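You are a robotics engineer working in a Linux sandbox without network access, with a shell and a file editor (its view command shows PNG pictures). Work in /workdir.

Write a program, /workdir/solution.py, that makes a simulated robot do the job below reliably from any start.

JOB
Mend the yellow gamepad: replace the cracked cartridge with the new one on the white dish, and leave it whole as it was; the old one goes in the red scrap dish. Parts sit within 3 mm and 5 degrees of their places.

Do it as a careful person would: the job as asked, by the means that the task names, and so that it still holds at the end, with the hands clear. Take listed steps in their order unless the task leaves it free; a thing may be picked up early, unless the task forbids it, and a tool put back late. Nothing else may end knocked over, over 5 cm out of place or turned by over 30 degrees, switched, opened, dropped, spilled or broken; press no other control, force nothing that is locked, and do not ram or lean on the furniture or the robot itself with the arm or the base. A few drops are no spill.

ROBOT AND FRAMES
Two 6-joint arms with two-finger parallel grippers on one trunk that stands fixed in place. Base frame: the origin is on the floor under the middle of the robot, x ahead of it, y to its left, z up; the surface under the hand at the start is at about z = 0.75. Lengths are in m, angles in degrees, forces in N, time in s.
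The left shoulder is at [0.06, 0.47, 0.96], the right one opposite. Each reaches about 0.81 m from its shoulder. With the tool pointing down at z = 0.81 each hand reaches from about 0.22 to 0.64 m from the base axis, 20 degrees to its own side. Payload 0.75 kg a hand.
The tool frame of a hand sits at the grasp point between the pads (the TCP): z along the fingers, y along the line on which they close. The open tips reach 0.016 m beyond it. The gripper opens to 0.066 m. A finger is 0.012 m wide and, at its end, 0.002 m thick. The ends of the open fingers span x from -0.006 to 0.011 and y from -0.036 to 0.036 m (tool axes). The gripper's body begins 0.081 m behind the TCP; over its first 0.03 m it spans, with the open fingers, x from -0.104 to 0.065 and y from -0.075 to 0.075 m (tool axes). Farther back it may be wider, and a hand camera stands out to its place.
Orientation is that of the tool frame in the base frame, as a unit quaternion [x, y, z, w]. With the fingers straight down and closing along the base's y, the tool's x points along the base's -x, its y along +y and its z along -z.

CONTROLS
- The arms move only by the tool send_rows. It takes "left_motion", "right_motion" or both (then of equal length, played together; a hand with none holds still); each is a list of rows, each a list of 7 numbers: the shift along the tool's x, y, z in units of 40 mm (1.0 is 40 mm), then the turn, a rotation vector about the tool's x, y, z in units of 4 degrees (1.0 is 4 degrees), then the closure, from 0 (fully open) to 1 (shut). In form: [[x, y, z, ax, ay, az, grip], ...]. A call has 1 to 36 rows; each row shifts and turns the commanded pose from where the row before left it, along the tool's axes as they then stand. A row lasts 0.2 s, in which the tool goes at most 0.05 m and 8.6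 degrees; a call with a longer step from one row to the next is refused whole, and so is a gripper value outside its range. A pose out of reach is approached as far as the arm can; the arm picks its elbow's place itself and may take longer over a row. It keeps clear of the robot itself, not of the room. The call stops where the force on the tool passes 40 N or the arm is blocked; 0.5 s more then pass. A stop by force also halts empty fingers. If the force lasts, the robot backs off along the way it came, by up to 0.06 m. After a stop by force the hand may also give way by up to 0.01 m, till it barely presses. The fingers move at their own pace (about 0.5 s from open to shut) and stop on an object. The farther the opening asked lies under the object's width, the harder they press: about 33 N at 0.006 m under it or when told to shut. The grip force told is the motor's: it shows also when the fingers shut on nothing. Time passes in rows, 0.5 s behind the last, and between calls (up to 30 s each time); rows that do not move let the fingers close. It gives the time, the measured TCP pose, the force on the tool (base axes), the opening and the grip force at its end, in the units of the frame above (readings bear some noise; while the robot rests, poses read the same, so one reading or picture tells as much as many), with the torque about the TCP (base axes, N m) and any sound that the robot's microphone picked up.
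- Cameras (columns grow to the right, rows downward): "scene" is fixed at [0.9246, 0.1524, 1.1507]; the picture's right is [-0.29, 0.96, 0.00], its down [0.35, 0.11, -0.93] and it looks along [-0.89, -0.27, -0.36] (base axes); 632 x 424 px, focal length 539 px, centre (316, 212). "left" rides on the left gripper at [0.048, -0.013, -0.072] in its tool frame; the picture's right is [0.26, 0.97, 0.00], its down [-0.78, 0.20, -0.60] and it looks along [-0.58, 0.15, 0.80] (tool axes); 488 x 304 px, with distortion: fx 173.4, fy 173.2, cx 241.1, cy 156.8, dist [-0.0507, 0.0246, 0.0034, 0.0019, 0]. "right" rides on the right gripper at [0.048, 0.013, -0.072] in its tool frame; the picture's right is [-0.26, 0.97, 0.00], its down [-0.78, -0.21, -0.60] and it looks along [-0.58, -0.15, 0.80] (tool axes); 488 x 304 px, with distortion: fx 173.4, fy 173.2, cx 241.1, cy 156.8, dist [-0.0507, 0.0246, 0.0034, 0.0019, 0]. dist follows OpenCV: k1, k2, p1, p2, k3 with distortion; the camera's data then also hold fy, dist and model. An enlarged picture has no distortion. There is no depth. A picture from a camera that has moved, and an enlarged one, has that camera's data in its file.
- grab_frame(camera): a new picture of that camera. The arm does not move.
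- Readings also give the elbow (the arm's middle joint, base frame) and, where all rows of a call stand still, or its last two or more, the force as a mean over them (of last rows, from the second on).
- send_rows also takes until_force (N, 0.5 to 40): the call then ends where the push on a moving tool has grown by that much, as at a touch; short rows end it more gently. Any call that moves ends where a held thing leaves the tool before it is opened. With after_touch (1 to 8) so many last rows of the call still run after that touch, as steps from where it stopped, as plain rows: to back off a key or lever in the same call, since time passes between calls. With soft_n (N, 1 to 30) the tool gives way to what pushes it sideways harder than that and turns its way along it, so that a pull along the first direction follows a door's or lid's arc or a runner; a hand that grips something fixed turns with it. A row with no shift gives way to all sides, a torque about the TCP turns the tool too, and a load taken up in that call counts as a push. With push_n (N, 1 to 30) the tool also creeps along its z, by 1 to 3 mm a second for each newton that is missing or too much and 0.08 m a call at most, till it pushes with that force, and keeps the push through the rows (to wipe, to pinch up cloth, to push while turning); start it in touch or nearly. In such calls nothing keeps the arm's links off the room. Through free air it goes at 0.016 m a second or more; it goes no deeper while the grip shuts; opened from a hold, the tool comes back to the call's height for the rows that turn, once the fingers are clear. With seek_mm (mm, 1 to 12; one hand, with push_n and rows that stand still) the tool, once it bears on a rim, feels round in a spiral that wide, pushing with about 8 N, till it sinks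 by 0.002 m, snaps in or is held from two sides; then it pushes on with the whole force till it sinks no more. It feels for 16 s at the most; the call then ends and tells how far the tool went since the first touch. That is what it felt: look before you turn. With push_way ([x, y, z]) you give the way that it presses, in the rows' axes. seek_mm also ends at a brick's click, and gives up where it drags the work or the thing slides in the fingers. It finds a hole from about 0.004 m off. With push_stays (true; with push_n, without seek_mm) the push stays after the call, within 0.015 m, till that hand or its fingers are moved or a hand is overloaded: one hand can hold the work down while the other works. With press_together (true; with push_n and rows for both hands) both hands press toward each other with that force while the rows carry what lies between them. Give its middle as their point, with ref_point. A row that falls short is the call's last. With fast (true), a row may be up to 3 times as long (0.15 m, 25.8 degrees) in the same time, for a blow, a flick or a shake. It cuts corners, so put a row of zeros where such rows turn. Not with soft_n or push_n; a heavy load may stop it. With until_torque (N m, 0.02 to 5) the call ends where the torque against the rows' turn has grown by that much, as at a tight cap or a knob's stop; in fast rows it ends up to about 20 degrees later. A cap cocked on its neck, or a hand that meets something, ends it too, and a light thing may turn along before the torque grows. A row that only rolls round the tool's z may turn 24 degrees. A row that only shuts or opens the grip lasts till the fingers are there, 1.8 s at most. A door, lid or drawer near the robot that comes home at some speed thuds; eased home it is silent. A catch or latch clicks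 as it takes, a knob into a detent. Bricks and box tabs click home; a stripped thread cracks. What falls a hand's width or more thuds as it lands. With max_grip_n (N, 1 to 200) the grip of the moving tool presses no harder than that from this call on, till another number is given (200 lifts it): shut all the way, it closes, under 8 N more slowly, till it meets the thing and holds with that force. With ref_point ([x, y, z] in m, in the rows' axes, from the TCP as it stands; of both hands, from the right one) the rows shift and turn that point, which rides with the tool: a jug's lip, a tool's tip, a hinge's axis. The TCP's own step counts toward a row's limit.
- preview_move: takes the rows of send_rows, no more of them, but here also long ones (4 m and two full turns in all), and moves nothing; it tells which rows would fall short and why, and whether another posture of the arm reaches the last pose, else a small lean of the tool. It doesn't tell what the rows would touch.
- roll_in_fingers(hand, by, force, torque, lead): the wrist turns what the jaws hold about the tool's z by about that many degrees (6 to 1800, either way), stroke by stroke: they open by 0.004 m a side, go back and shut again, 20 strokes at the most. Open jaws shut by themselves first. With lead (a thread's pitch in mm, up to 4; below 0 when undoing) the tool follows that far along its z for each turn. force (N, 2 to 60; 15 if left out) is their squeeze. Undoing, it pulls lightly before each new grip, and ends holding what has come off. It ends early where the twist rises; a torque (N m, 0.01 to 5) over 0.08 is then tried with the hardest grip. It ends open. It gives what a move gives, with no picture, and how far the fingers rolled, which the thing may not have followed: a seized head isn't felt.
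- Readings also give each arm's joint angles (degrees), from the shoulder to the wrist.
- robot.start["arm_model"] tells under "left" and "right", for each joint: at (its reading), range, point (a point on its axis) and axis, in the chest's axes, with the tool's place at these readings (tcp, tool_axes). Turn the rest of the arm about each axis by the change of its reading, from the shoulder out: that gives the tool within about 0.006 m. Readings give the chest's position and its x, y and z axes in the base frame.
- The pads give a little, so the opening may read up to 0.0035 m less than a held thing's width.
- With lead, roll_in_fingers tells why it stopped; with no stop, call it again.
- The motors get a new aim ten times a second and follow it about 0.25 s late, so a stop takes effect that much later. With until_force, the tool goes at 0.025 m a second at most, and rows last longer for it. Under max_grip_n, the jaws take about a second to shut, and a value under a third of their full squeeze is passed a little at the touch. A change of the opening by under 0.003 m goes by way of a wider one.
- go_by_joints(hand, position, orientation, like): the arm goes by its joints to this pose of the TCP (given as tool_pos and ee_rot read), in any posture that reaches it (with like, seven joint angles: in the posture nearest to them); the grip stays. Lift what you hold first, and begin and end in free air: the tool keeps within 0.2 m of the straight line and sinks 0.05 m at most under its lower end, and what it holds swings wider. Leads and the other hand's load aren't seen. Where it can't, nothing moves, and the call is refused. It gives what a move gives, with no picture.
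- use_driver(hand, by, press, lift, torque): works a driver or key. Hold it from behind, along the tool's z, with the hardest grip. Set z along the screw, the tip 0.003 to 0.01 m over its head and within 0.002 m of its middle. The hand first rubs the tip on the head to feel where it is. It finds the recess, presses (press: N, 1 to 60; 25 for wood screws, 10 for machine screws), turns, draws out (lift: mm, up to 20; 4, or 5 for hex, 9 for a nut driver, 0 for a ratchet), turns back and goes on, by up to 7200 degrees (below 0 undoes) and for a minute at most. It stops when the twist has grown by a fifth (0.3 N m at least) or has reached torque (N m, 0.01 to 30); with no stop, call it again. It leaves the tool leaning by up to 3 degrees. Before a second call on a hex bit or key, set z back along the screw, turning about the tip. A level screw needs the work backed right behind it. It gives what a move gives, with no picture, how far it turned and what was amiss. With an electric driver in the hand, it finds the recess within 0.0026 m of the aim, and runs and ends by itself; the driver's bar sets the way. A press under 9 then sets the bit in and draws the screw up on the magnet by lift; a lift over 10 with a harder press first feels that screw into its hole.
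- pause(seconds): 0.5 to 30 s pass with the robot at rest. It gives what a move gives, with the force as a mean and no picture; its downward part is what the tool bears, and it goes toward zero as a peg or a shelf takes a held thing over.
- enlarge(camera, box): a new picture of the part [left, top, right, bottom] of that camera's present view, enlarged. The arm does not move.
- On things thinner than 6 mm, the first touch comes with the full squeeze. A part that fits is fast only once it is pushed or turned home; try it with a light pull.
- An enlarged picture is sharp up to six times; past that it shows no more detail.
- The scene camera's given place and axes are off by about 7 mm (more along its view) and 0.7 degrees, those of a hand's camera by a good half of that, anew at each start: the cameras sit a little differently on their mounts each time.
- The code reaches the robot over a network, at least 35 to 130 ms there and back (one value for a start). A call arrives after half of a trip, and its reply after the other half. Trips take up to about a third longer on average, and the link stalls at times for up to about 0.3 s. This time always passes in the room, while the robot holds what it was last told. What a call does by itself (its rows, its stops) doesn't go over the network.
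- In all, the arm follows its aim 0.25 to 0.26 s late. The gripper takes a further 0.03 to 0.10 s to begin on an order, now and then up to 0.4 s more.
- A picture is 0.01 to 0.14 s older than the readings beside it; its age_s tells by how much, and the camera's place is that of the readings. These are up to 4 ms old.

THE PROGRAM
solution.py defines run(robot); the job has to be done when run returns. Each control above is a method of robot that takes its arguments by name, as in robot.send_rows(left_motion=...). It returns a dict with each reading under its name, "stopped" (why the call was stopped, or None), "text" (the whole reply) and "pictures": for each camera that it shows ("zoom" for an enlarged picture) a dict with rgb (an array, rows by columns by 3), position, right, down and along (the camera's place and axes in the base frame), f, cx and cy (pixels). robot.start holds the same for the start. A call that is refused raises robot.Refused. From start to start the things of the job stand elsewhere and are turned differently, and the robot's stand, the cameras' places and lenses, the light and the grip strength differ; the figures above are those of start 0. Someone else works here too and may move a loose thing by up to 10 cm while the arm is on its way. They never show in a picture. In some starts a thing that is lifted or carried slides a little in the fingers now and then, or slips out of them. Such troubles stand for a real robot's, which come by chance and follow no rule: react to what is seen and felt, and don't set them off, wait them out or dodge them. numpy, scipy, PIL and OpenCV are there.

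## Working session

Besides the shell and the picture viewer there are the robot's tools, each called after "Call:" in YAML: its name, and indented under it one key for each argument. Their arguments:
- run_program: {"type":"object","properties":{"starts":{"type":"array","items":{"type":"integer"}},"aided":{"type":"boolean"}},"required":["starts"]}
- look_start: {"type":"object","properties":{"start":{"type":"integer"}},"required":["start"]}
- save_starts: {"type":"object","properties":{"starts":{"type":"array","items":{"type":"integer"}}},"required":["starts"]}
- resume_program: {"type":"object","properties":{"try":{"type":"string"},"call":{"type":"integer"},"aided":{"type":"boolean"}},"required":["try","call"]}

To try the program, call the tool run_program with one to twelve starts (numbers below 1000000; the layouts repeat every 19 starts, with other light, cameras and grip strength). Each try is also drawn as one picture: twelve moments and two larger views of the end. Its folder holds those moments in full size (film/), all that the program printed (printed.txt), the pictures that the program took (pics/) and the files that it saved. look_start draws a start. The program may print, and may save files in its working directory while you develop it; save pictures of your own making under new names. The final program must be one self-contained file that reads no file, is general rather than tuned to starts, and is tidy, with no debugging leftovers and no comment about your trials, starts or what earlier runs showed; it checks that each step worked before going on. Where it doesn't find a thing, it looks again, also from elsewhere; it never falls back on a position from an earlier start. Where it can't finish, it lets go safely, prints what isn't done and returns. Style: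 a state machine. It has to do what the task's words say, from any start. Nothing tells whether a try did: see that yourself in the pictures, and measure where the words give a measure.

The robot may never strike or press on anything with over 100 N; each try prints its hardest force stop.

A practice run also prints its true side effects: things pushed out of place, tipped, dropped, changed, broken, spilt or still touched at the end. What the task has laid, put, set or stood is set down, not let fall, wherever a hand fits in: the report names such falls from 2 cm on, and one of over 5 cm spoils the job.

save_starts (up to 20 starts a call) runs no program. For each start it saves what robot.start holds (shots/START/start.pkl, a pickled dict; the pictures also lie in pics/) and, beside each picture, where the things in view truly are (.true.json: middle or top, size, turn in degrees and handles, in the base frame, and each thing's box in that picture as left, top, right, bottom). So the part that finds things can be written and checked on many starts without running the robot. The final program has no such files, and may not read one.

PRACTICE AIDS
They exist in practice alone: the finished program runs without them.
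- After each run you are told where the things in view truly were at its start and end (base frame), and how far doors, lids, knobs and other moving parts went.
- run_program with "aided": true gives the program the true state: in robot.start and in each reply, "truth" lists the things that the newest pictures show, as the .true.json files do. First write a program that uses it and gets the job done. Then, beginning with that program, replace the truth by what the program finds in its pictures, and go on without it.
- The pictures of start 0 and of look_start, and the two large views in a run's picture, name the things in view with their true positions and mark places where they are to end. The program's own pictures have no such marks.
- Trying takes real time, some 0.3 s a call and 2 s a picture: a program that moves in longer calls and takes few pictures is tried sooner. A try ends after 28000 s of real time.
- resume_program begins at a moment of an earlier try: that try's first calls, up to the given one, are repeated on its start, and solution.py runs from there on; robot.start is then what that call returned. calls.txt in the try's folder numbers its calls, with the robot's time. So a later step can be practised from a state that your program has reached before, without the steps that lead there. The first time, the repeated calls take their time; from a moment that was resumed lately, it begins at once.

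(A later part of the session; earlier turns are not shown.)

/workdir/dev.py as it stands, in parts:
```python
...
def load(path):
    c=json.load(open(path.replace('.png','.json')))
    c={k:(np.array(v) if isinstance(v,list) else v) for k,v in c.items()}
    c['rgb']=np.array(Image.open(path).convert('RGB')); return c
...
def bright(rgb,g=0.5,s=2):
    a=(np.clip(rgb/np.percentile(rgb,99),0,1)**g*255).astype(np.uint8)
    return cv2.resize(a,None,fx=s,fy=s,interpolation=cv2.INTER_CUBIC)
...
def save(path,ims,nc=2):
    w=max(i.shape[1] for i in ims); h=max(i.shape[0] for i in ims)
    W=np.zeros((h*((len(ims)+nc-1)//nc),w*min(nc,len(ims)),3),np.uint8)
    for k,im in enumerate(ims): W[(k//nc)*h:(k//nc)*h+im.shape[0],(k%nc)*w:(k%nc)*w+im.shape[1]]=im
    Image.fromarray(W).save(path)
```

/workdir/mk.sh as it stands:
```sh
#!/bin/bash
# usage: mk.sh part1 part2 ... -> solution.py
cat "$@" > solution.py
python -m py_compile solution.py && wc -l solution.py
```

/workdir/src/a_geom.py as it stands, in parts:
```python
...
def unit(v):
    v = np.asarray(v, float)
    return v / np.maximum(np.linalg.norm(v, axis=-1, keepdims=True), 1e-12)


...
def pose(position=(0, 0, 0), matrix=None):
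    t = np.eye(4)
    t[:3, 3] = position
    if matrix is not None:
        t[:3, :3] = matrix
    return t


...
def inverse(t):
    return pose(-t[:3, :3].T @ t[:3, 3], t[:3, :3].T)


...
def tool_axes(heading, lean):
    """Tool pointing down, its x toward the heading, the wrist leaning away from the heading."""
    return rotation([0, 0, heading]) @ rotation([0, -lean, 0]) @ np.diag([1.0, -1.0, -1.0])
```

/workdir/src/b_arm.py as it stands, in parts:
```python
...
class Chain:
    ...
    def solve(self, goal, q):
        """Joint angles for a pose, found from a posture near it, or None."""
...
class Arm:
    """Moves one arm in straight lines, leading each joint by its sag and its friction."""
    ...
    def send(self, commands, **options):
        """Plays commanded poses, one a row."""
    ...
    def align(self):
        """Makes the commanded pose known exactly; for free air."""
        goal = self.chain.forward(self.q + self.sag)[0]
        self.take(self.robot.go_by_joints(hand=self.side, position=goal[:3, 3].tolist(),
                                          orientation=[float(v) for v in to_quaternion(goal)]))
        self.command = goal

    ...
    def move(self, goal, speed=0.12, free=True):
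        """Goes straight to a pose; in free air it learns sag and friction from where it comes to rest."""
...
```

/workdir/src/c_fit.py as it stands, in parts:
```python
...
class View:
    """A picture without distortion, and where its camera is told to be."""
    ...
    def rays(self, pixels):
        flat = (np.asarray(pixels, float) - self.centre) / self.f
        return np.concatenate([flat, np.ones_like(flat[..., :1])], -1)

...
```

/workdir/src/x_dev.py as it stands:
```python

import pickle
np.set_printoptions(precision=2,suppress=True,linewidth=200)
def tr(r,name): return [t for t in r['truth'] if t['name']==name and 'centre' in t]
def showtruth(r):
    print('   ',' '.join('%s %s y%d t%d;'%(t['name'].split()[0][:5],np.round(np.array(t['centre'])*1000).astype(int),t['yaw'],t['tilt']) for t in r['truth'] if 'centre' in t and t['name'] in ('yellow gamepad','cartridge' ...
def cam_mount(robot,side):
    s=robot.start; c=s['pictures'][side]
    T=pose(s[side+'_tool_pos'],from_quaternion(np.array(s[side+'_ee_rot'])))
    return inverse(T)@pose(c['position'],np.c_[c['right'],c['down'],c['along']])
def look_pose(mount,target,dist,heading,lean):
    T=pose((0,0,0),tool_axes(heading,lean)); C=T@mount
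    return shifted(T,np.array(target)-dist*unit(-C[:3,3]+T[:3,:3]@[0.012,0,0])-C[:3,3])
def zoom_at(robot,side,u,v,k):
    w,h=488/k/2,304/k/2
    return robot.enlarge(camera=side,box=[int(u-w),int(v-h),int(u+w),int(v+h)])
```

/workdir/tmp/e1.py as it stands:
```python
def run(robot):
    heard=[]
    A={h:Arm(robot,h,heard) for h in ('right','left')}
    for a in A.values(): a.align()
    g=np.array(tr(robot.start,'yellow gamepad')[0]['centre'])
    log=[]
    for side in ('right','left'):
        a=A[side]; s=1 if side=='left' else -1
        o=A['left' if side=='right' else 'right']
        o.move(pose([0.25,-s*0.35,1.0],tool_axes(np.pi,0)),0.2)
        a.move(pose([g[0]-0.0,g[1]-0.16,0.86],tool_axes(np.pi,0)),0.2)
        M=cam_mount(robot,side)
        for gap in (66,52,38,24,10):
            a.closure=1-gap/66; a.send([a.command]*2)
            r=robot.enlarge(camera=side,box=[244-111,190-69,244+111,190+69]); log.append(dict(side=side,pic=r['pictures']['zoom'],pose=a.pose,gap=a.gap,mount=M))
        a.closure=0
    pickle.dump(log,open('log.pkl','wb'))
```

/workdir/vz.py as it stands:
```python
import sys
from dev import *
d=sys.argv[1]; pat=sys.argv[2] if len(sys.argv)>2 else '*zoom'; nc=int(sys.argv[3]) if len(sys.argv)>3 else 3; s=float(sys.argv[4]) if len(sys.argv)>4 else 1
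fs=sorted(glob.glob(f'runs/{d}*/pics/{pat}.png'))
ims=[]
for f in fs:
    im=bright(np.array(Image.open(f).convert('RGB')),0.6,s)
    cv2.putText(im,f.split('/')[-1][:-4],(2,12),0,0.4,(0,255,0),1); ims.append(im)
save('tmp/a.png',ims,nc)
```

Call:
run_program:
  starts: [3,5,9,13]
  aided: true

```text
start 3: the program crashed; ended at 16 s after 15 calls; force stops 0; side effects: none; picture: runs/013_start3/film.png
truly, at the start (base frame, m): yellow gamepad middle [0.328, -0.185, 0.765], turned -92.0 degrees; cartridge middle [0.44, -0.024, 0.764], turned -166.0 degrees; stick cover middle [0.333, -0.185, 0.781], turned -92.0 degrees; thumb grip middle [0.334, -0.163, 0.796], turned -92.0 degrees; thumb grip middle [0.333, -0.207, 0.796], turned -92.0 degrees; red scrap dish top [0.323, -0.026, 0.754], turned -81.0 degrees; red scrap dish middle [0.323, -0.026, 0.758], turned -81.0 degrees; white dish middle [0.448, -0.188, 0.754], turned -90.0 degrees; iron's power key middle [0.578, -0.334, 0.772], slid to -0.0 (shut 0.0, open 0.002); service card middle [0.519, -0.225, 0.79], turned -90.0 degrees; cordless soldering iron middle [0.578, -0.333, 0.762], turned -90.0 degrees; soldering tray middle [0.615, -0.34, 0.757], turned -90.0 degrees; kitchen scale middle [0.66, -0.08, 0.759], turned -90.0 degrees; green circuit board middle [0.642, -0.39, 0.756], turned -90.0 degrees
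truly, at the end (base frame, m): yellow gamepad middle [0.328, -0.185, 0.765], turned -92.0 degrees; cartridge middle [0.44, -0.024, 0.764], turned -166.0 degrees; stick cover middle [0.333, -0.185, 0.781], turned -92.0 degrees; thumb grip middle [0.334, -0.163, 0.796], turned -92.0 degrees; thumb grip middle [0.333, -0.207, 0.796], turned -92.0 degrees; red scrap dish top [0.323, -0.026, 0.754], turned -81.0 degrees; white dish middle [0.448, -0.188, 0.754], turned -90.0 degrees; service card middle [0.519, -0.225, 0.79], turned -90.0 degrees; iron's power key middle [0.578, -0.334, 0.772], slid to -0.0 (shut 0.0, open 0.002); cordless soldering iron middle [0.578, -0.333, 0.762], turned -90.0 degrees; red scrap dish middle [0.323, -0.026, 0.758], turned -81.0 degrees; soldering tray middle [0.615, -0.34, 0.757], turned -90.0 degrees
truly, parts that move: iron's power key slides from 0 (shut) to 2 (open) mm: -0 at the start, -0 to -0 on the way, -0 at the end
Traceback (most recent call last):
  File "solution.py", line 239, in run
    a.move(pose([g[0]-0.0,g[1]-0.16,0.86],tool_axes(np.pi,0)),0.2)
    ~~~~~~^^^^^^^^^^^^^^^^^^^^^^^^^^^^^^^^^^^^^^^^^^^^^^^^^^^^^^^^
  File "solution.py", line 202, in move
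    path = self.line(goal, speed)
  File "solution.py", line 196, in line
    raise Trouble("a pose is out of the %s arm's reach" % self.side)
<run_path>.Trouble: a pose is out of the left arm's reach

start 5: the program crashed; ended at 15 s after 15 calls; force stops 0; side effects: none; picture: runs/013_start5/film.png
truly, at the start (base frame, m): yellow gamepad middle [0.336, 0.045, 0.765], turned -103.0 degrees; cartridge middle [0.484, -0.013, 0.764], turned 128.0 degrees; stick cover middle [0.342, 0.044, 0.781], turned -103.0 degrees; thumb grip middle [0.347, 0.066, 0.796], turned -103.0 degrees; thumb grip middle [0.337, 0.023, 0.796], turned -103.0 degrees; red scrap dish top [0.465, 0.072, 0.754], turned -90.0 degrees; white dish middle [0.448, -0.088, 0.754], turned -90.0 degrees; service card middle [0.519, -0.125, 0.79], turned -90.0 degrees; red scrap dish middle [0.465, 0.072, 0.758], turned -90.0 degrees; kitchen scale tare button middle [0.574, -0.035, 0.769], slid to -0.0 (shut 0.0, open 0.002); cordless soldering iron middle [0.578, -0.233, 0.762], turned -90.0 degrees; soldering tray middle [0.615, -0.24, 0.757], turned -90.0 degrees; kitchen scale middle [0.66, 0.02, 0.759], turned -90.0 degrees; green circuit board middle [0.642, -0.29, 0.756], turned -90.0 degrees
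truly, at the end (base frame, m): yellow gamepad middle [0.336, 0.045, 0.765], turned -103.0 degrees; cartridge middle [0.484, -0.013, 0.764], turned 128.0 degrees; stick cover middle [0.342, 0.044, 0.781], turned -103.0 degrees; thumb grip middle [0.347, 0.066, 0.796], turned -103.0 degrees; thumb grip middle [0.337, 0.023, 0.796], turned -103.0 degrees; red scrap dish top [0.465, 0.072, 0.754], turned -90.0 degrees; white dish middle [0.448, -0.088, 0.754], turned -90.0 degrees; service card middle [0.519, -0.125, 0.79], turned -90.0 degrees; red scrap dish middle [0.465, 0.072, 0.758], turned -90.0 degrees; cordless soldering iron middle [0.578, -0.233, 0.762], turned -90.0 degrees
truly, parts that move: kitchen scale tare button slides from 0 (shut) to 2 (open) mm: -0 at the start, -0 to -0 on the way, -0 at the end; iron's power key slides from 0 (shut) to 2 (open) mm: -0 at the start, -0 to -0 on the way, -0 at the end
Traceback (most recent call last):
  File "solution.py", line 239, in run
    a.move(pose([g[0]-0.0,g[1]-0.16,0.86],tool_axes(np.pi,0)),0.2)
    ~~~~~~^^^^^^^^^^^^^^^^^^^^^^^^^^^^^^^^^^^^^^^^^^^^^^^^^^^^^^^^
  File "solution.py", line 202, in move
    path = self.line(goal, speed)
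  File "solution.py", line 196, in line
    raise Trouble("a pose is out of the %s arm's reach" % self.side)
<run_path>.Trouble: a pose is out of the left arm's reach

start 9: the program crashed; ended at 15 s after 15 calls; force stops 0; side effects: none; picture: runs/013_start9/film.png
truly, at the start (base frame, m): yellow gamepad middle [0.391, -0.092, 0.765], turned -98.0 degrees; cartridge middle [0.371, 0.035, 0.764], turned -92.0 degrees; stick cover middle [0.397, -0.093, 0.781], turned -98.0 degrees; thumb grip middle [0.4, -0.071, 0.796], turned -98.0 degrees; thumb grip middle [0.394, -0.115, 0.796], turned -98.0 degrees; red scrap dish top [0.517, -0.004, 0.754], turned -149.0 degrees; white dish middle [0.498, -0.138, 0.754], turned -90.0 degrees; red scrap dish middle [0.517, -0.004, 0.758], turned -149.0 degrees; service card middle [0.569, -0.175, 0.79], turned -90.0 degrees; iron's power key middle [0.628, -0.284, 0.772], slid to -0.0 (shut 0.0, open 0.002); cordless soldering iron middle [0.628, -0.283, 0.762], turned -90.0 degrees; kitchen scale tare button middle [0.624, -0.085, 0.769], slid to -0.0 (shut 0.0, open 0.002)
truly, at the end (base frame, m): yellow gamepad middle [0.391, -0.092, 0.765], turned -98.0 degrees; cartridge middle [0.371, 0.035, 0.764], turned -92.0 degrees; stick cover middle [0.397, -0.093, 0.781], turned -98.0 degrees; thumb grip middle [0.4, -0.071, 0.796], turned -98.0 degrees; thumb grip middle [0.394, -0.115, 0.796], turned -98.0 degrees; red scrap dish top [0.517, -0.004, 0.754], turned -149.0 degrees; white dish middle [0.498, -0.138, 0.754], turned -90.0 degrees; service card middle [0.569, -0.175, 0.79], turned -90.0 degrees; iron's power key middle [0.628, -0.284, 0.772], slid to -0.0 (shut 0.0, open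 0.002)
truly, parts that move: iron's power key slides from 0 (shut) to 2 (open) mm: -0 at the start, -0 to -0 on the way, -0 at the end; kitchen scale tare button slides from 0 (shut) to 2 (open) mm: -0 at the start, -0 to -0 on the way, -0 at the end
Traceback (most recent call last):
  File "solution.py", line 239, in run
    a.move(pose([g[0]-0.0,g[1]-0.16,0.86],tool_axes(np.pi,0)),0.2)
    ~~~~~~^^^^^^^^^^^^^^^^^^^^^^^^^^^^^^^^^^^^^^^^^^^^^^^^^^^^^^^^
  File "solution.py", line 202, in move
    path = self.line(goal, speed)
  File "solution.py", line 196, in line
    raise Trouble("a pose is out of the %s arm's reach" % self.side)
<run_path>.Trouble: a pose is out of the left arm's reach

start 13: the program crashed; ended at 15 s after 15 calls; force stops 0; side effects: none; picture: runs/013_start13/film.png
truly, at the start (base frame, m): yellow gamepad middle [0.326, -0.07, 0.765], turned -87.0 degrees; cartridge middle [0.41, -0.101, 0.764], turned -95.0 degrees; stick cover middle [0.332, -0.07, 0.781], turned -87.0 degrees; thumb grip middle [0.331, -0.048, 0.796], turned -87.0 degrees; thumb grip middle [0.333, -0.092, 0.796], turned -87.0 degrees; red scrap dish top [0.465, -0.028, 0.754], turned -90.0 degrees; white dish middle [0.448, -0.188, 0.754], turned -90.0 degrees; service card middle [0.519, -0.225, 0.79], turned -90.0 degrees; red scrap dish middle [0.465, -0.028, 0.758], turned -90.0 degrees; kitchen scale tare button middle [0.574, -0.135, 0.769], slid to -0.0 (shut 0.0, open 0.002); cordless soldering iron middle [0.578, -0.333, 0.762], turned -90.0 degrees; iron's power key middle [0.578, -0.334, 0.772], slid to -0.0 (shut 0.0, open 0.002); soldering tray middle [0.615, -0.34, 0.757], turned -90.0 degrees; kitchen scale middle [0.66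, -0.08, 0.759], turned -90.0 degrees; green circuit board middle [0.642, -0.39, 0.756], turned -90.0 degrees
truly, at the end (base frame, m): yellow gamepad middle [0.326, -0.07, 0.765], turned -87.0 degrees; cartridge middle [0.41, -0.101, 0.764], turned -95.0 degrees; stick cover middle [0.332, -0.07, 0.781], turned -87.0 degrees; thumb grip middle [0.331, -0.048, 0.796], turned -87.0 degrees; thumb grip middle [0.333, -0.092, 0.796], turned -87.0 degrees; red scrap dish top [0.465, -0.028, 0.754], turned -90.0 degrees; white dish middle [0.448, -0.188, 0.754], turned -90.0 degrees; service card middle [0.519, -0.225, 0.79], turned -90.0 degrees; iron's power key middle [0.578, -0.334, 0.772], slid to -0.0 (shut 0.0, open 0.002); cordless soldering iron middle [0.578, -0.333, 0.762], turned -90.0 degrees; soldering tray middle [0.615, -0.34, 0.757], turned -90.0 degrees
truly, parts that move: kitchen scale tare button slides from 0 (shut) to 2 (open) mm: -0 at the start, -0 to -0 on the way, -0 at the end; iron's power key slides from 0 (shut) to 2 (open) mm: -0 at the start, -0 to -0 on the way, -0 at the end
Traceback (most recent call last):
  File "solution.py", line 239, in run
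    a.move(pose([g[0]-0.0,g[1]-0.16,0.86],tool_axes(np.pi,0)),0.2)
    ~~~~~~^^^^^^^^^^^^^^^^^^^^^^^^^^^^^^^^^^^^^^^^^^^^^^^^^^^^^^^^
  File "solution.py", line 202, in move
    path = self.line(goal, speed)
  File "solution.py", line 196, in line
    raise Trouble("a pose is out of the %s arm's reach" % self.side)
<run_path>.Trouble: a pose is out of the left arm's reach
```

```bash
cd /workdir && sed -i "s/a.move(pose(\[g\[0\]-0.0,g\[1\]-0.16,0.86\],tool_axes(np.pi,0)),0.2)/a.move(pose([g[0],g[1]-0.16,0.86] if s<0 else [0.40,0.02,0.88],tool_axes(np.pi,0)),0.2)/" tmp/e1.py && ./mk.sh src/a_geom.py src/b_arm.py src/x_dev.py tmp/e1.py
```

```text
245 solution.py
```

Call:
run_program:
  starts: [22,24,28]
  aided: true

```text
start 22: the program ran to its end; ended at 24 s after 26 calls; force stops 0; side effects: none; picture: runs/014_start22/film.png
truly, at the start (base frame, m): yellow gamepad middle [0.328, -0.185, 0.765], turned -92.0 degrees; cartridge middle [0.44, -0.024, 0.764], turned -166.0 degrees; stick cover middle [0.333, -0.185, 0.781], turned -92.0 degrees; thumb grip middle [0.334, -0.163, 0.796], turned -92.0 degrees; thumb grip middle [0.333, -0.207, 0.796], turned -92.0 degrees; red scrap dish top [0.323, -0.026, 0.754], turned -81.0 degrees; red scrap dish middle [0.323, -0.026, 0.758], turned -81.0 degrees; white dish middle [0.448, -0.188, 0.754], turned -90.0 degrees; kitchen scale tare button middle [0.574, -0.135, 0.769], slid to -0.0 (shut 0.0, open 0.002); iron's power key middle [0.578, -0.334, 0.772], slid to -0.0 (shut 0.0, open 0.002); service card middle [0.519, -0.225, 0.79], turned -90.0 degrees; cordless soldering iron middle [0.578, -0.333, 0.762], turned -90.0 degrees; soldering tray middle [0.615, -0.34, 0.757],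 turned -90.0 degrees; green circuit board middle [0.642, -0.39, 0.756], turned -90.0 degrees; kitchen scale middle [0.66, -0.08, 0.759], turned -90.0 degrees; blue circuit board middle [0.735, -0.36, 0.753], turned -90.0 degrees
truly, at the end (base frame, m): yellow gamepad middle [0.328, -0.185, 0.765], turned -92.0 degrees; cartridge middle [0.44, -0.024, 0.764], turned -166.0 degrees; stick cover middle [0.333, -0.185, 0.781], turned -92.0 degrees; thumb grip middle [0.334, -0.163, 0.796], turned -92.0 degrees; thumb grip middle [0.333, -0.207, 0.796], turned -92.0 degrees; red scrap dish top [0.323, -0.026, 0.754], turned -81.0 degrees; red scrap dish middle [0.323, -0.026, 0.758], turned -81.0 degrees; white dish middle [0.448, -0.188, 0.754], turned -90.0 degrees; kitchen scale tare button middle [0.574, -0.135, 0.769], slid to -0.0 (shut 0.0, open 0.002); service card middle [0.519, -0.225, 0.79], turned -90.0 degrees; kitchen scale middle [0.66, -0.08, 0.759], turned -90.0 degrees; cordless soldering iron middle [0.578, -0.333, 0.762], turned -90.0 degrees; iron's power key middle [0.578, -0.334, 0.772], slid to -0.0 (shut 0.0, open 0.002); soldering tray middle [0.615, -0.34, 0.757], turned -90.0 degrees
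truly, parts that move: kitchen scale tare button slides from 0 (shut) to 2 (open) mm: -0 at the start, -0 to -0 on the way, -0 at the end; iron's power key slides from 0 (shut) to 2 (open) mm: -0 at the start, -0 to -0 on the way, -0 at the end

start 24: the program ran to its end; ended at 25 s after 26 calls; force stops 0; side effects: none; picture: runs/014_start24/film.png
truly, at the start (base frame, m): yellow gamepad middle [0.336, 0.045, 0.765], turned -103.0 degrees; cartridge middle [0.484, -0.013, 0.764], turned 128.0 degrees; stick cover middle [0.342, 0.044, 0.781], turned -103.0 degrees; thumb grip middle [0.347, 0.066, 0.796], turned -103.0 degrees; thumb grip middle [0.337, 0.023, 0.796], turned -103.0 degrees; red scrap dish top [0.465, 0.072, 0.754], turned -90.0 degrees; white dish middle [0.448, -0.088, 0.754], turned -90.0 degrees; service card middle [0.519, -0.125, 0.79], turned -90.0 degrees; red scrap dish middle [0.465, 0.072, 0.758], turned -90.0 degrees; kitchen scale tare button middle [0.574, -0.035, 0.769], slid to -0.0 (shut 0.0, open 0.002); cordless soldering iron middle [0.578, -0.233, 0.762], turned -90.0 degrees; soldering tray middle [0.615, -0.24, 0.757], turned -90.0 degrees; kitchen scale middle [0.66, 0.02, 0.759], turned -90.0 degrees; green circuit board middle [0.642, -0.29, 0.756], turned -90.0 degrees
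truly, at the end (base frame, m): yellow gamepad middle [0.336, 0.045, 0.765], turned -103.0 degrees; cartridge middle [0.484, -0.013, 0.764], turned 128.0 degrees; stick cover middle [0.342, 0.044, 0.781], turned -103.0 degrees; thumb grip middle [0.347, 0.066, 0.796], turned -103.0 degrees; thumb grip middle [0.337, 0.023, 0.796], turned -103.0 degrees; red scrap dish top [0.465, 0.072, 0.754], turned -90.0 degrees; red scrap dish middle [0.465, 0.072, 0.758], turned -90.0 degrees; white dish middle [0.448, -0.088, 0.754], turned -90.0 degrees; kitchen scale tare button middle [0.574, -0.035, 0.769], slid to -0.0 (shut 0.0, open 0.002); service card middle [0.519, -0.125, 0.79], turned -90.0 degrees; kitchen scale middle [0.66, 0.02, 0.759], turned -90.0 degrees; cordless soldering iron middle [0.578, -0.233, 0.762], turned -90.0 degrees; soldering tray middle [0.615, -0.24, 0.757], turned -90.0 degrees; solder reel middle [0.729, -0.178, 0.762], turned -130.0 degrees; green circuit board middle [0.642, -0.29, 0.756], turned -90.0 degrees
truly, parts that move: kitchen scale tare button slides from 0 (shut) to 2 (open) mm: -0 at the start, -0 to -0 on the way, -0 at the end; iron's power key slides from 0 (shut) to 2 (open) mm: -0 at the start, -0 to -0 on the way, -0 at the end

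start 28: the program ran to its end; ended at 24 s after 26 calls; force stops 0; side effects: none; picture: runs/014_start28/film.png
truly, at the start (base frame, m): yellow gamepad middle [0.391, -0.092, 0.765], turned -98.0 degrees; cartridge middle [0.371, 0.035, 0.764], turned -92.0 degrees; stick cover middle [0.397, -0.093, 0.781], turned -98.0 degrees; thumb grip middle [0.4, -0.071, 0.796], turned -98.0 degrees; thumb grip middle [0.394, -0.115, 0.796], turned -98.0 degrees; red scrap dish top [0.517, -0.004, 0.754], turned -149.0 degrees; white dish middle [0.498, -0.138, 0.754], turned -90.0 degrees; service card middle [0.569, -0.175, 0.79], turned -90.0 degrees; red scrap dish middle [0.517, -0.004, 0.758], turned -149.0 degrees; iron's power key middle [0.628, -0.284, 0.772], slid to -0.0 (shut 0.0, open 0.002); cordless soldering iron middle [0.628, -0.283, 0.762], turned -90.0 degrees; kitchen scale tare button middle [0.624, -0.085, 0.769], slid to -0.0 (shut 0.0, open 0.002); soldering tray middle [0.665, -0.29, 0.757], turned -90.0 degrees; green circuit board middle [0.692, -0.34, 0.756], turned -90.0 degrees
truly, at the end (base frame, m): yellow gamepad middle [0.391, -0.092, 0.765], turned -98.0 degrees; cartridge middle [0.371, 0.035, 0.764], turned -92.0 degrees; stick cover middle [0.397, -0.093, 0.781], turned -98.0 degrees; thumb grip middle [0.4, -0.071, 0.796], turned -98.0 degrees; thumb grip middle [0.394, -0.115, 0.796], turned -98.0 degrees; red scrap dish top [0.517, -0.004, 0.754], turned -149.0 degrees; red scrap dish middle [0.517, -0.004, 0.758], turned -149.0 degrees; white dish middle [0.498, -0.138, 0.754], turned -90.0 degrees; kitchen scale tare button middle [0.624, -0.085, 0.769], slid to -0.0 (shut 0.0, open 0.002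); service card middle [0.569, -0.175, 0.79], turned -90.0 degrees; kitchen scale middle [0.71, -0.03, 0.759], turned -90.0 degrees; cordless soldering iron middle [0.628, -0.283, 0.762], turned -90.0 degrees; iron's power key middle [0.628, -0.284, 0.772], slid to -0.0 (shut 0.0, open 0.002); soldering tray middle [0.665, -0.29, 0.757], turned -90.0 degrees
truly, parts that move: iron's power key slides from 0 (shut) to 2 (open) mm: -0 at the start, -0 to -0 on the way, -0 at the end; kitchen scale tare button slides from 0 (shut) to 2 (open) mm: -0 at the start, -0 to -0 on the way, -0 at the end
```

```bash
cd /workdir && python vz.py 014_start22 '*zoom' 4 1
```

```text
(no output)
```

View /workdir/tmp/a.png

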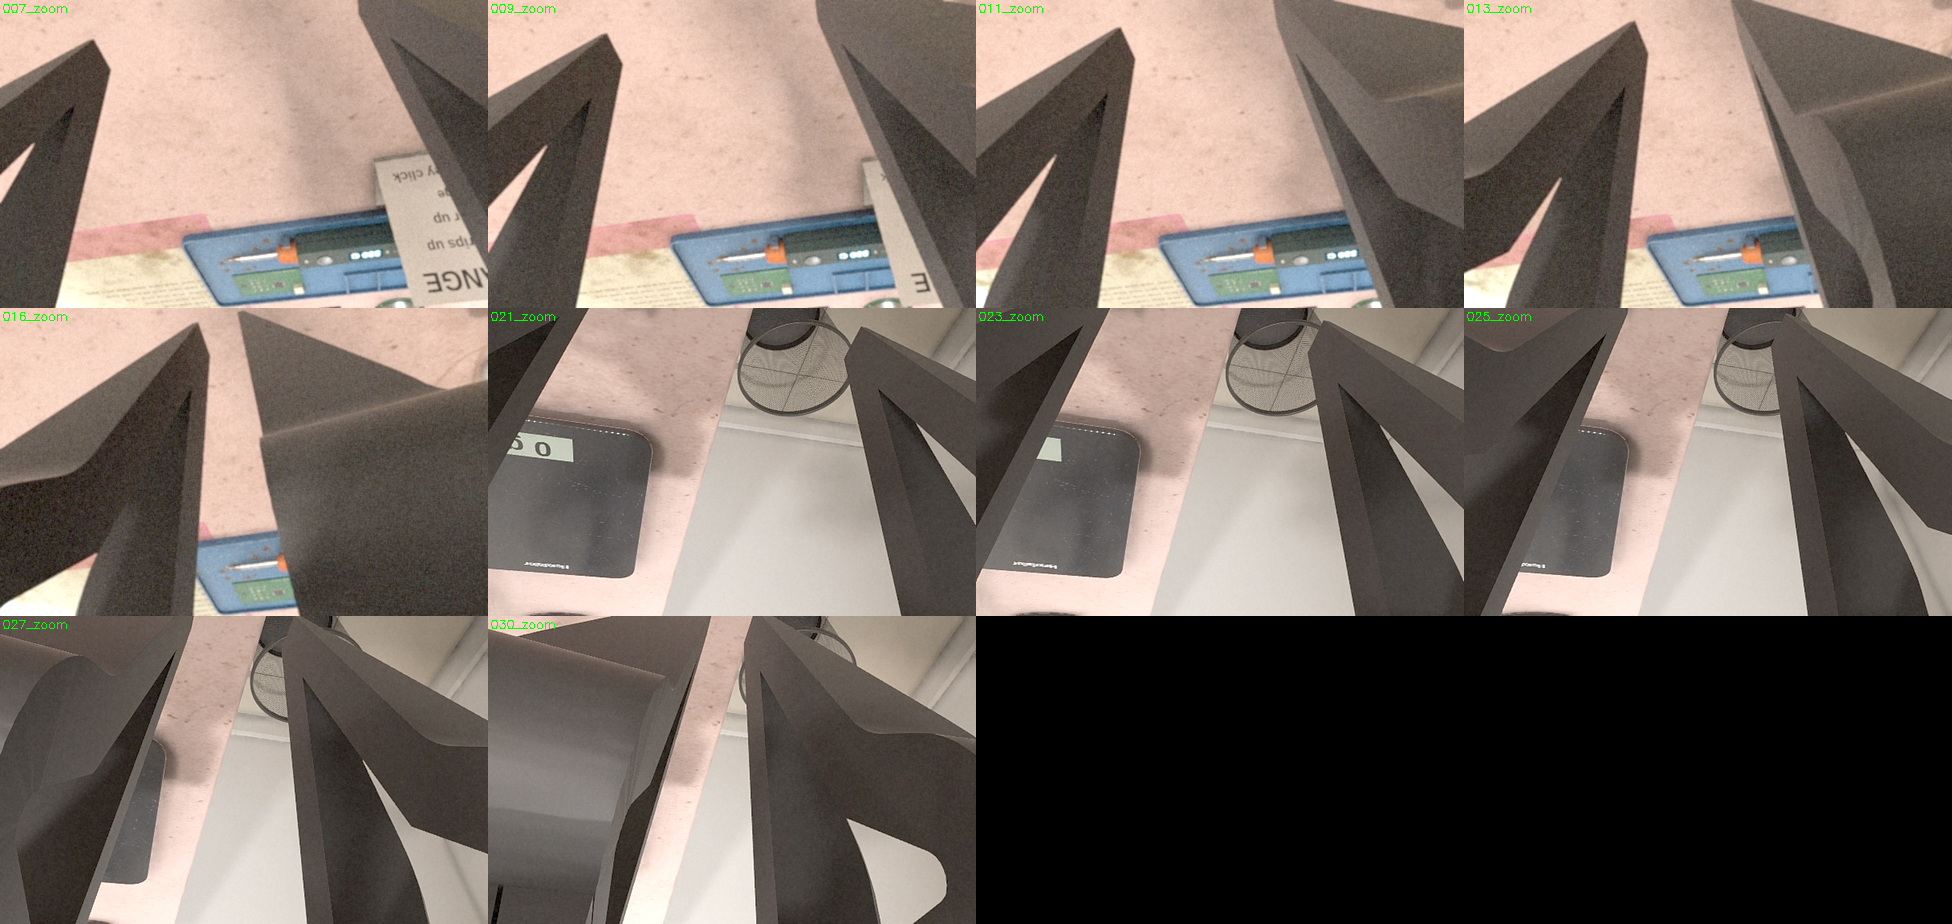

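```bash
cd /workdir && cat > tmp/e1.py <<'EOF'
def run(robot):
    heard=[]
    A={h:Arm(robot,h,heard) for h in ('right','left')}
    for a in A.values(): a.align()
    g=np.array(tr(robot.start,'yellow gamepad')[0]['centre'])
    w=np.array(tr(robot.start,'white dish')[0]['centre'])
    log=[]
    for side in ('right','left'):
        a=A[side]; s=1 if side=='left' else -1
        o=A['left' if side=='right' else 'right']
        o.move(pose([0.25,-s*0.35,1.0],tool_axes(np.pi,0)),0.2)
        a.move(pose([g[0],g[1]-0.16,0.86] if s<0 else [w[0]-0.03,w[1]+0.14,0.86],tool_axes(np.pi,0) if s<0 else tool_axes(-np.pi/2,0.3)),0.2)
        M=cam_mount(robot,side)
        for gap in (66,52,38,24,10):
            a.closure=1-gap/66; a.send([a.command]*2)
            r=robot.enlarge(camera=side,box=[241-100,145-62,241+100,145+62]); log.append(dict(side=side,pic=r['pictures']['zoom'],pose=a.pose,gap=a.gap,mount=M))
        a.closure=0
    pickle.dump(log,open('log.pkl','wb'))
EOF
./mk.sh src/a_geom.py src/b_arm.py src/x_dev.py tmp/e1.py
```

```text
246 solution.py
```

Call:
run_program:
  starts: [19,24,27,29,20]
  aided: true

```text
start 19: the program ran to its end; ended at 26 s after 26 calls; force stops 0; side effects: none; picture: runs/015_start19/film.png
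truly, at the start (base frame, m): yellow gamepad middle [0.339, -0.07, 0.765], turned -104.0 degrees; cartridge middle [0.444, -0.012, 0.764], turned 92.0 degrees; stick cover middle [0.344, -0.072, 0.781], turned -104.0 degrees; thumb grip middle [0.349, -0.05, 0.796], turned -104.0 degrees; thumb grip middle [0.339, -0.093, 0.796], turned -104.0 degrees; red scrap dish top [0.394, 0.109, 0.754], turned -167.0 degrees; red scrap dish middle [0.394, 0.109, 0.758], turned -167.0 degrees; service card middle [0.519, -0.125, 0.79], turned -90.0 degrees; white dish middle [0.448, -0.088, 0.754], turned -90.0 degrees; cordless soldering iron middle [0.578, -0.233, 0.762], turned -90.0 degrees; kitchen scale tare button middle [0.574, -0.035, 0.769], slid to -0.0 (shut 0.0, open 0.002); soldering tray middle [0.615, -0.24, 0.757], turned -90.0 degrees; kitchen scale middle [0.66, 0.02, 0.759], turned -90.0 degrees; green circuit board middle [0.642, -0.29, 0.756], turned -90.0 degrees
truly, at the end (base frame, m): yellow gamepad middle [0.339, -0.07, 0.765], turned -104.0 degrees; cartridge middle [0.444, -0.012, 0.764], turned 92.0 degrees; stick cover middle [0.344, -0.072, 0.781], turned -104.0 degrees; thumb grip middle [0.349, -0.05, 0.796], turned -104.0 degrees; thumb grip middle [0.339, -0.093, 0.796], turned -104.0 degrees; red scrap dish top [0.394, 0.109, 0.754], turned -167.0 degrees; red scrap dish middle [0.394, 0.109, 0.758], turned -167.0 degrees; white dish middle [0.448, -0.088, 0.754], turned -90.0 degrees; kitchen scale tare button middle [0.574, -0.035, 0.769], slid to -0.0 (shut 0.0, open 0.002); service card middle [0.519, -0.125, 0.79], turned -90.0 degrees; kitchen scale middle [0.66, 0.02, 0.759], turned -90.0 degrees; cordless soldering iron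 middle [0.578, -0.233, 0.762], turned -90.0 degrees; soldering tray middle [0.615, -0.24, 0.757], turned -90.0 degrees; solder reel middle [0.729, -0.178, 0.762], turned -130.0 degrees; green circuit board middle [0.642, -0.29, 0.756], turned -90.0 degrees
truly, parts that move: kitchen scale tare button slides from 0 (shut) to 2 (open) mm: -0 at the start, -0 to -0 on the way, -0 at the end

start 24: the program ran to its end; ended at 26 s after 26 calls; force stops 0; side effects: none; picture: runs/015_start24/film.png
truly, at the start (base frame, m): yellow gamepad middle [0.336, 0.045, 0.765], turned -103.0 degrees; cartridge middle [0.484, -0.013, 0.764], turned 128.0 degrees; stick cover middle [0.342, 0.044, 0.781], turned -103.0 degrees; thumb grip middle [0.347, 0.066, 0.796], turned -103.0 degrees; thumb grip middle [0.337, 0.023, 0.796], turned -103.0 degrees; red scrap dish top [0.465, 0.072, 0.754], turned -90.0 degrees; white dish middle [0.448, -0.088, 0.754], turned -90.0 degrees; service card middle [0.519, -0.125, 0.79], turned -90.0 degrees; red scrap dish middle [0.465, 0.072, 0.758], turned -90.0 degrees; kitchen scale tare button middle [0.574, -0.035, 0.769], slid to -0.0 (shut 0.0, open 0.002); cordless soldering iron middle [0.578, -0.233, 0.762], turned -90.0 degrees; soldering tray middle [0.615, -0.24, 0.757], turned -90.0 degrees; kitchen scale middle [0.66, 0.02, 0.759], turned -90.0 degrees; green circuit board middle [0.642, -0.29, 0.756], turned -90.0 degrees
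truly, at the end (base frame, m): yellow gamepad middle [0.336, 0.045, 0.765], turned -103.0 degrees; cartridge middle [0.484, -0.013, 0.764], turned 128.0 degrees; stick cover middle [0.342, 0.044, 0.781], turned -103.0 degrees; thumb grip middle [0.347, 0.066, 0.796], turned -103.0 degrees; thumb grip middle [0.337, 0.023, 0.796], turned -103.0 degrees; red scrap dish top [0.465, 0.072, 0.754], turned -90.0 degrees; red scrap dish middle [0.465, 0.072, 0.758], turned -90.0 degrees; white dish middle [0.448, -0.088, 0.754], turned -90.0 degrees; kitchen scale tare button middle [0.574, -0.035, 0.769], slid to -0.0 (shut 0.0, open 0.002); service card middle [0.519, -0.125, 0.79], turned -90.0 degrees; kitchen scale middle [0.66, 0.02, 0.759], turned -90.0 degrees; cordless soldering iron middle [0.578, -0.233, 0.762], turned -90.0 degrees; soldering tray middle [0.615, -0.24, 0.757], turned -90.0 degrees; solder reel middle [0.729, -0.178, 0.762], turned -130.0 degrees; green circuit board middle [0.642, -0.29, 0.756], turned -90.0 degrees
truly, parts that move: kitchen scale tare button slides from 0 (shut) to 2 (open) mm: -0 at the start, -0 to -0 on the way, -0 at the end

start 27: the program ran to its end; ended at 26 s after 26 calls; force stops 0; side effects: none; picture: runs/015_start27/film.png
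truly, at the start (base frame, m): yellow gamepad middle [0.339, 0.157, 0.765], turned -80.0 degrees; cartridge middle [0.457, 0.145, 0.764], turned -161.0 degrees; stick cover middle [0.345, 0.158, 0.781], turned -80.0 degrees; thumb grip middle [0.341, 0.18, 0.796], turned -80.0 degrees; thumb grip middle [0.349, 0.137, 0.796], turned -80.0 degrees; red scrap dish top [0.308, 0.009, 0.754], turned -79.0 degrees; red scrap dish middle [0.308, 0.009, 0.758], turned -79.0 degrees; white dish middle [0.448, 0.012, 0.754], turned -90.0 degrees; service card middle [0.519, -0.025, 0.79], turned -90.0 degrees; kitchen scale tare button middle [0.574, 0.065, 0.769], slid to -0.0 (shut 0.0, open 0.002); cordless soldering iron middle [0.578, -0.133, 0.762], turned -90.0 degrees; iron's power key middle [0.578, -0.134, 0.772], slid to -0.0 (shut 0.0, open 0.002); soldering tray middle [0.615, -0.14, 0.757], turned -90.0 degrees; kitchen scale middle [0.66, 0.12, 0.759], turned -90.0 degrees; green circuit board middle [0.642, -0.19, 0.756], turned -90.0 degrees; solder reel middle [0.729, -0.078, 0.762], turned -130.0 degrees
truly, at the end (base frame, m): yellow gamepad middle [0.339, 0.157, 0.765], turned -80.0 degrees; cartridge middle [0.457, 0.145, 0.764], turned -161.0 degrees; stick cover middle [0.345, 0.158, 0.781], turned -80.0 degrees; thumb grip middle [0.341, 0.18, 0.796], turned -80.0 degrees; thumb grip middle [0.349, 0.137, 0.796], turned -80.0 degrees; red scrap dish top [0.308, 0.009, 0.754], turned -79.0 degrees; white dish middle [0.448, 0.012, 0.754], turned -90.0 degrees; kitchen scale tare button middle [0.574, 0.065, 0.769], slid to -0.0 (shut 0.0, open 0.002); red scrap dish middle [0.308, 0.009, 0.758], turned -79.0 degrees; service card middle [0.519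, -0.025, 0.79], turned -90.0 degrees; kitchen scale middle [0.66, 0.12, 0.759], turned -90.0 degrees; cordless soldering iron middle [0.578, -0.133, 0.762], turned -90.0 degrees; iron's power key middle [0.578, -0.134, 0.772], slid to -0.0 (shut 0.0, open 0.002); soldering tray middle [0.615, -0.14, 0.757], turned -90.0 degrees; green circuit board middle [0.642, -0.19, 0.756], turned -90.0 degrees
truly, parts that move: kitchen scale tare button slides from 0 (shut) to 2 (open) mm: -0 at the start, -0 to -0 on the way, -0 at the end; iron's power key slides from 0 (shut) to 2 (open) mm: -0 at the start, -0 to -0 on the way, -0 at the end

start 29: the program ran to its end; ended at 26 s after 26 calls; force stops 0; side effects: none; picture: runs/015_start29/film.png
truly, at the start (base frame, m): yellow gamepad middle [0.335, -0.177, 0.765], turned -98.0 degrees; cartridge middle [0.436, -0.084, 0.764], turned -102.0 degrees; stick cover middle [0.34, -0.178, 0.781], turned -98.0 degrees; thumb grip middle [0.344, -0.156, 0.796], turned -98.0 degrees; thumb grip middle [0.337, -0.2, 0.796], turned -98.0 degrees; red scrap dish top [0.369, -0.007, 0.754], turned -15.0 degrees; red scrap dish middle [0.369, -0.007, 0.758], turned -15.0 degrees; white dish middle [0.448, -0.188, 0.754], turned -90.0 degrees; service card middle [0.519, -0.225, 0.79], turned -90.0 degrees; cordless soldering iron middle [0.578, -0.333, 0.762], turned -90.0 degrees; soldering tray middle [0.615, -0.34, 0.757], turned -90.0 degrees; kitchen scale middle [0.66, -0.08, 0.759], turned -90.0 degrees; green circuit board middle [0.642, -0.39, 0.756], turned -90.0 degrees
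truly, at the end (base frame, m): yellow gamepad middle [0.335, -0.177, 0.765], turned -98.0 degrees; cartridge middle [0.436, -0.084, 0.764], turned -102.0 degrees; stick cover middle [0.34, -0.178, 0.781], turned -98.0 degrees; thumb grip middle [0.344, -0.156, 0.796], turned -98.0 degrees; thumb grip middle [0.337, -0.2, 0.796], turned -98.0 degrees; red scrap dish top [0.369, -0.007, 0.754], turned -15.0 degrees; red scrap dish middle [0.369, -0.007, 0.758], turned -15.0 degrees; white dish middle [0.448, -0.188, 0.754], turned -90.0 degrees; service card middle [0.519, -0.225, 0.79], turned -90.0 degrees; kitchen scale middle [0.66, -0.08, 0.759], turned -90.0 degrees; cordless soldering iron middle [0.578, -0.333, 0.762], turned -90.0 degrees; soldering tray middle [0.615, -0.34, 0.757], turned -90.0 degrees; solder reel middle [0.729, -0.278, 0.762], turned -130.0 degrees; green circuit board middle [0.642, -0.39, 0.756], turned -90.0 degrees

start 20: the program ran to its end; ended at 25 s after 26 calls; force stops 0; side effects: none; picture: runs/015_start20/film.png
truly, at the start (base frame, m): yellow gamepad middle [0.397, 0.104, 0.765], turned -75.0 degrees; cartridge middle [0.368, -0.033, 0.764], turned -79.0 degrees; stick cover middle [0.402, 0.106, 0.781], turned -75.0 degrees; thumb grip middle [0.396, 0.127, 0.796], turned -75.0 degrees; thumb grip middle [0.408, 0.085, 0.796], turned -75.0 degrees; red scrap dish top [0.515, 0.122, 0.754], turned -90.0 degrees; white dish middle [0.498, -0.038, 0.754], turned -90.0 degrees; service card middle [0.569, -0.075, 0.79], turned -90.0 degrees; red scrap dish middle [0.515, 0.122, 0.758], turned -90.0 degrees; iron's power key middle [0.628, -0.184, 0.772], slid to -0.0 (shut 0.0, open 0.002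); cordless soldering iron middle [0.628, -0.183, 0.762], turned -90.0 degrees; kitchen scale tare button middle [0.624, 0.015, 0.769], slid to -0.0 (shut 0.0, open 0.002); soldering tray middle [0.665, -0.19, 0.757], turned -90.0 degrees
truly, at the end (base frame, m): yellow gamepad middle [0.397, 0.104, 0.765], turned -75.0 degrees; cartridge middle [0.368, -0.033, 0.764], turned -79.0 degrees; stick cover middle [0.402, 0.106, 0.781], turned -75.0 degrees; thumb grip middle [0.396, 0.127, 0.796], turned -75.0 degrees; thumb grip middle [0.408, 0.085, 0.796], turned -75.0 degrees; red scrap dish top [0.515, 0.122, 0.754], turned -90.0 degrees; red scrap dish middle [0.515, 0.122, 0.758], turned -90.0 degrees; white dish middle [0.498, -0.038, 0.754], turned -90.0 degrees; kitchen scale tare button middle [0.624, 0.015, 0.769], slid to -0.0 (shut 0.0, open 0.002); service card middle [0.569, -0.075, 0.79], turned -90.0 degrees; kitchen scale middle [0.71, 0.07, 0.759], turned -90.0 degrees; cordless soldering iron middle [0.628, -0.183, 0.762], turned -90.0 degrees; iron's power key middle [0.628, -0.184, 0.772], slid to -0.0 (shut 0.0, open 0.002); soldering tray middle [0.665, -0.19, 0.757], turned -90.0 degrees; solder reel middle [0.779, -0.128, 0.762], turned -130.0 degrees; green circuit board middle [0.692, -0.24, 0.756], turned -90.0 degrees
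truly, parts that move: iron's power key slides from 0 (shut) to 2 (open) mm: -0 at the start, -0 to -0 on the way, -0 at the end; kitchen scale tare button slides from 0 (shut) to 2 (open) mm: -0 at the start, -0 to -0 on the way, -0 at the end
```

```bash
cd /workdir && python vz.py 015_start24 '*zoom' 4 1
```

```text
(no output)
```

View /workdir/tmp/a.png

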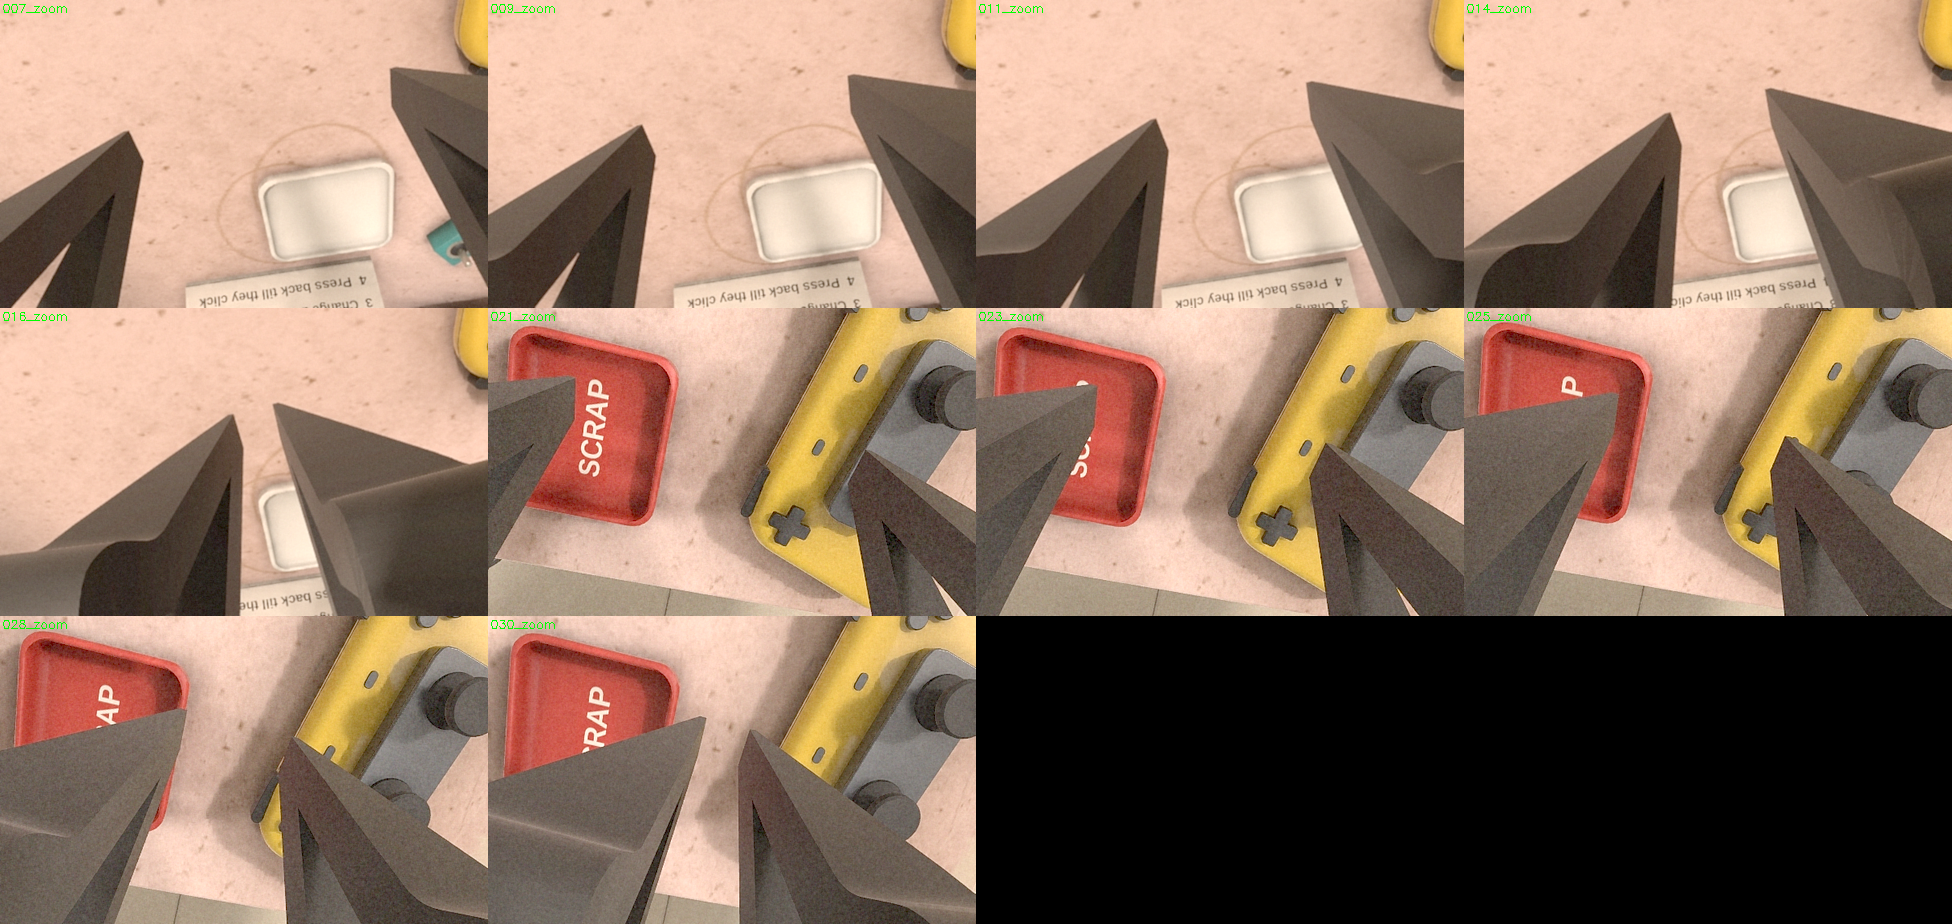

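```bash
cd /workdir && cat > t5.py <<'EOF'
from devfit import *
L=pickle.load(open('runs/015_start24/log.pkl','rb'))
def tri(obs):
    A=np.zeros((3,3));b=np.zeros(3)
    for e,uv,s in obs:
        v=View(e['pic']); M=e['mount']; d=unit(M[:3,:3]@v.rays(np.array(uv,float))); o=M[:3,3]-np.array([0,s*e['gap']/2,0])
        Pm=np.eye(3)-np.outer(d,d); A+=Pm; b+=Pm@o
    return np.linalg.solve(A,b)*1000
print([e['gap'] for e in L]); print(L[0]['mount'], inverse(L[0]['pose'])@View(L[0]['pic']).told)
print(tri([(L[0],(128,131),-1),(L[4],(233,107),-1)]),tri([(L[0],(143,161),-1),(L[4],(242,139),-1)]))
print(tri([(L[0],(392,68),1),(L[4],(275,96),1)]),tri([(L[0],(391,104),1),(L[3],(307,124),1)]))
print('hole apex',tri([(L[0],(112,194),-1),(L[4],(231,168),-1)]),tri([(L[0],(425,126),1),(L[3],(326,154),1)]))
ims=[bright(L[i]['pic']['rgb'],0.5,2) for i in (0,4)]
save('tmp/a.png',ims,2)
EOF
python t5.py
```

```text
[0.066, 0.052, 0.038, 0.024, 0.01, 0.066, 0.052, 0.038, 0.024, 0.01]
[[-0.26 -0.78 -0.58  0.05]
 [ 0.97 -0.21 -0.15  0.01]
 [-0.   -0.6   0.8  -0.07]
 [ 0.    0.    0.    1.  ]] [[-0.26 -0.78 -0.58  0.05]
 [ 0.97 -0.21 -0.15  0.01]
 [-0.   -0.6   0.8  -0.07]
 [ 0.    0.    0.    1.  ]]
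[ 4.61  3.46 21.02] [-5.42  3.07 22.02]
[ 4.34  4.1  21.42] [-4.99  3.35 21.18]
hole apex [-0.18  2.16  1.29] [-2.47  5.57  3.26]
```

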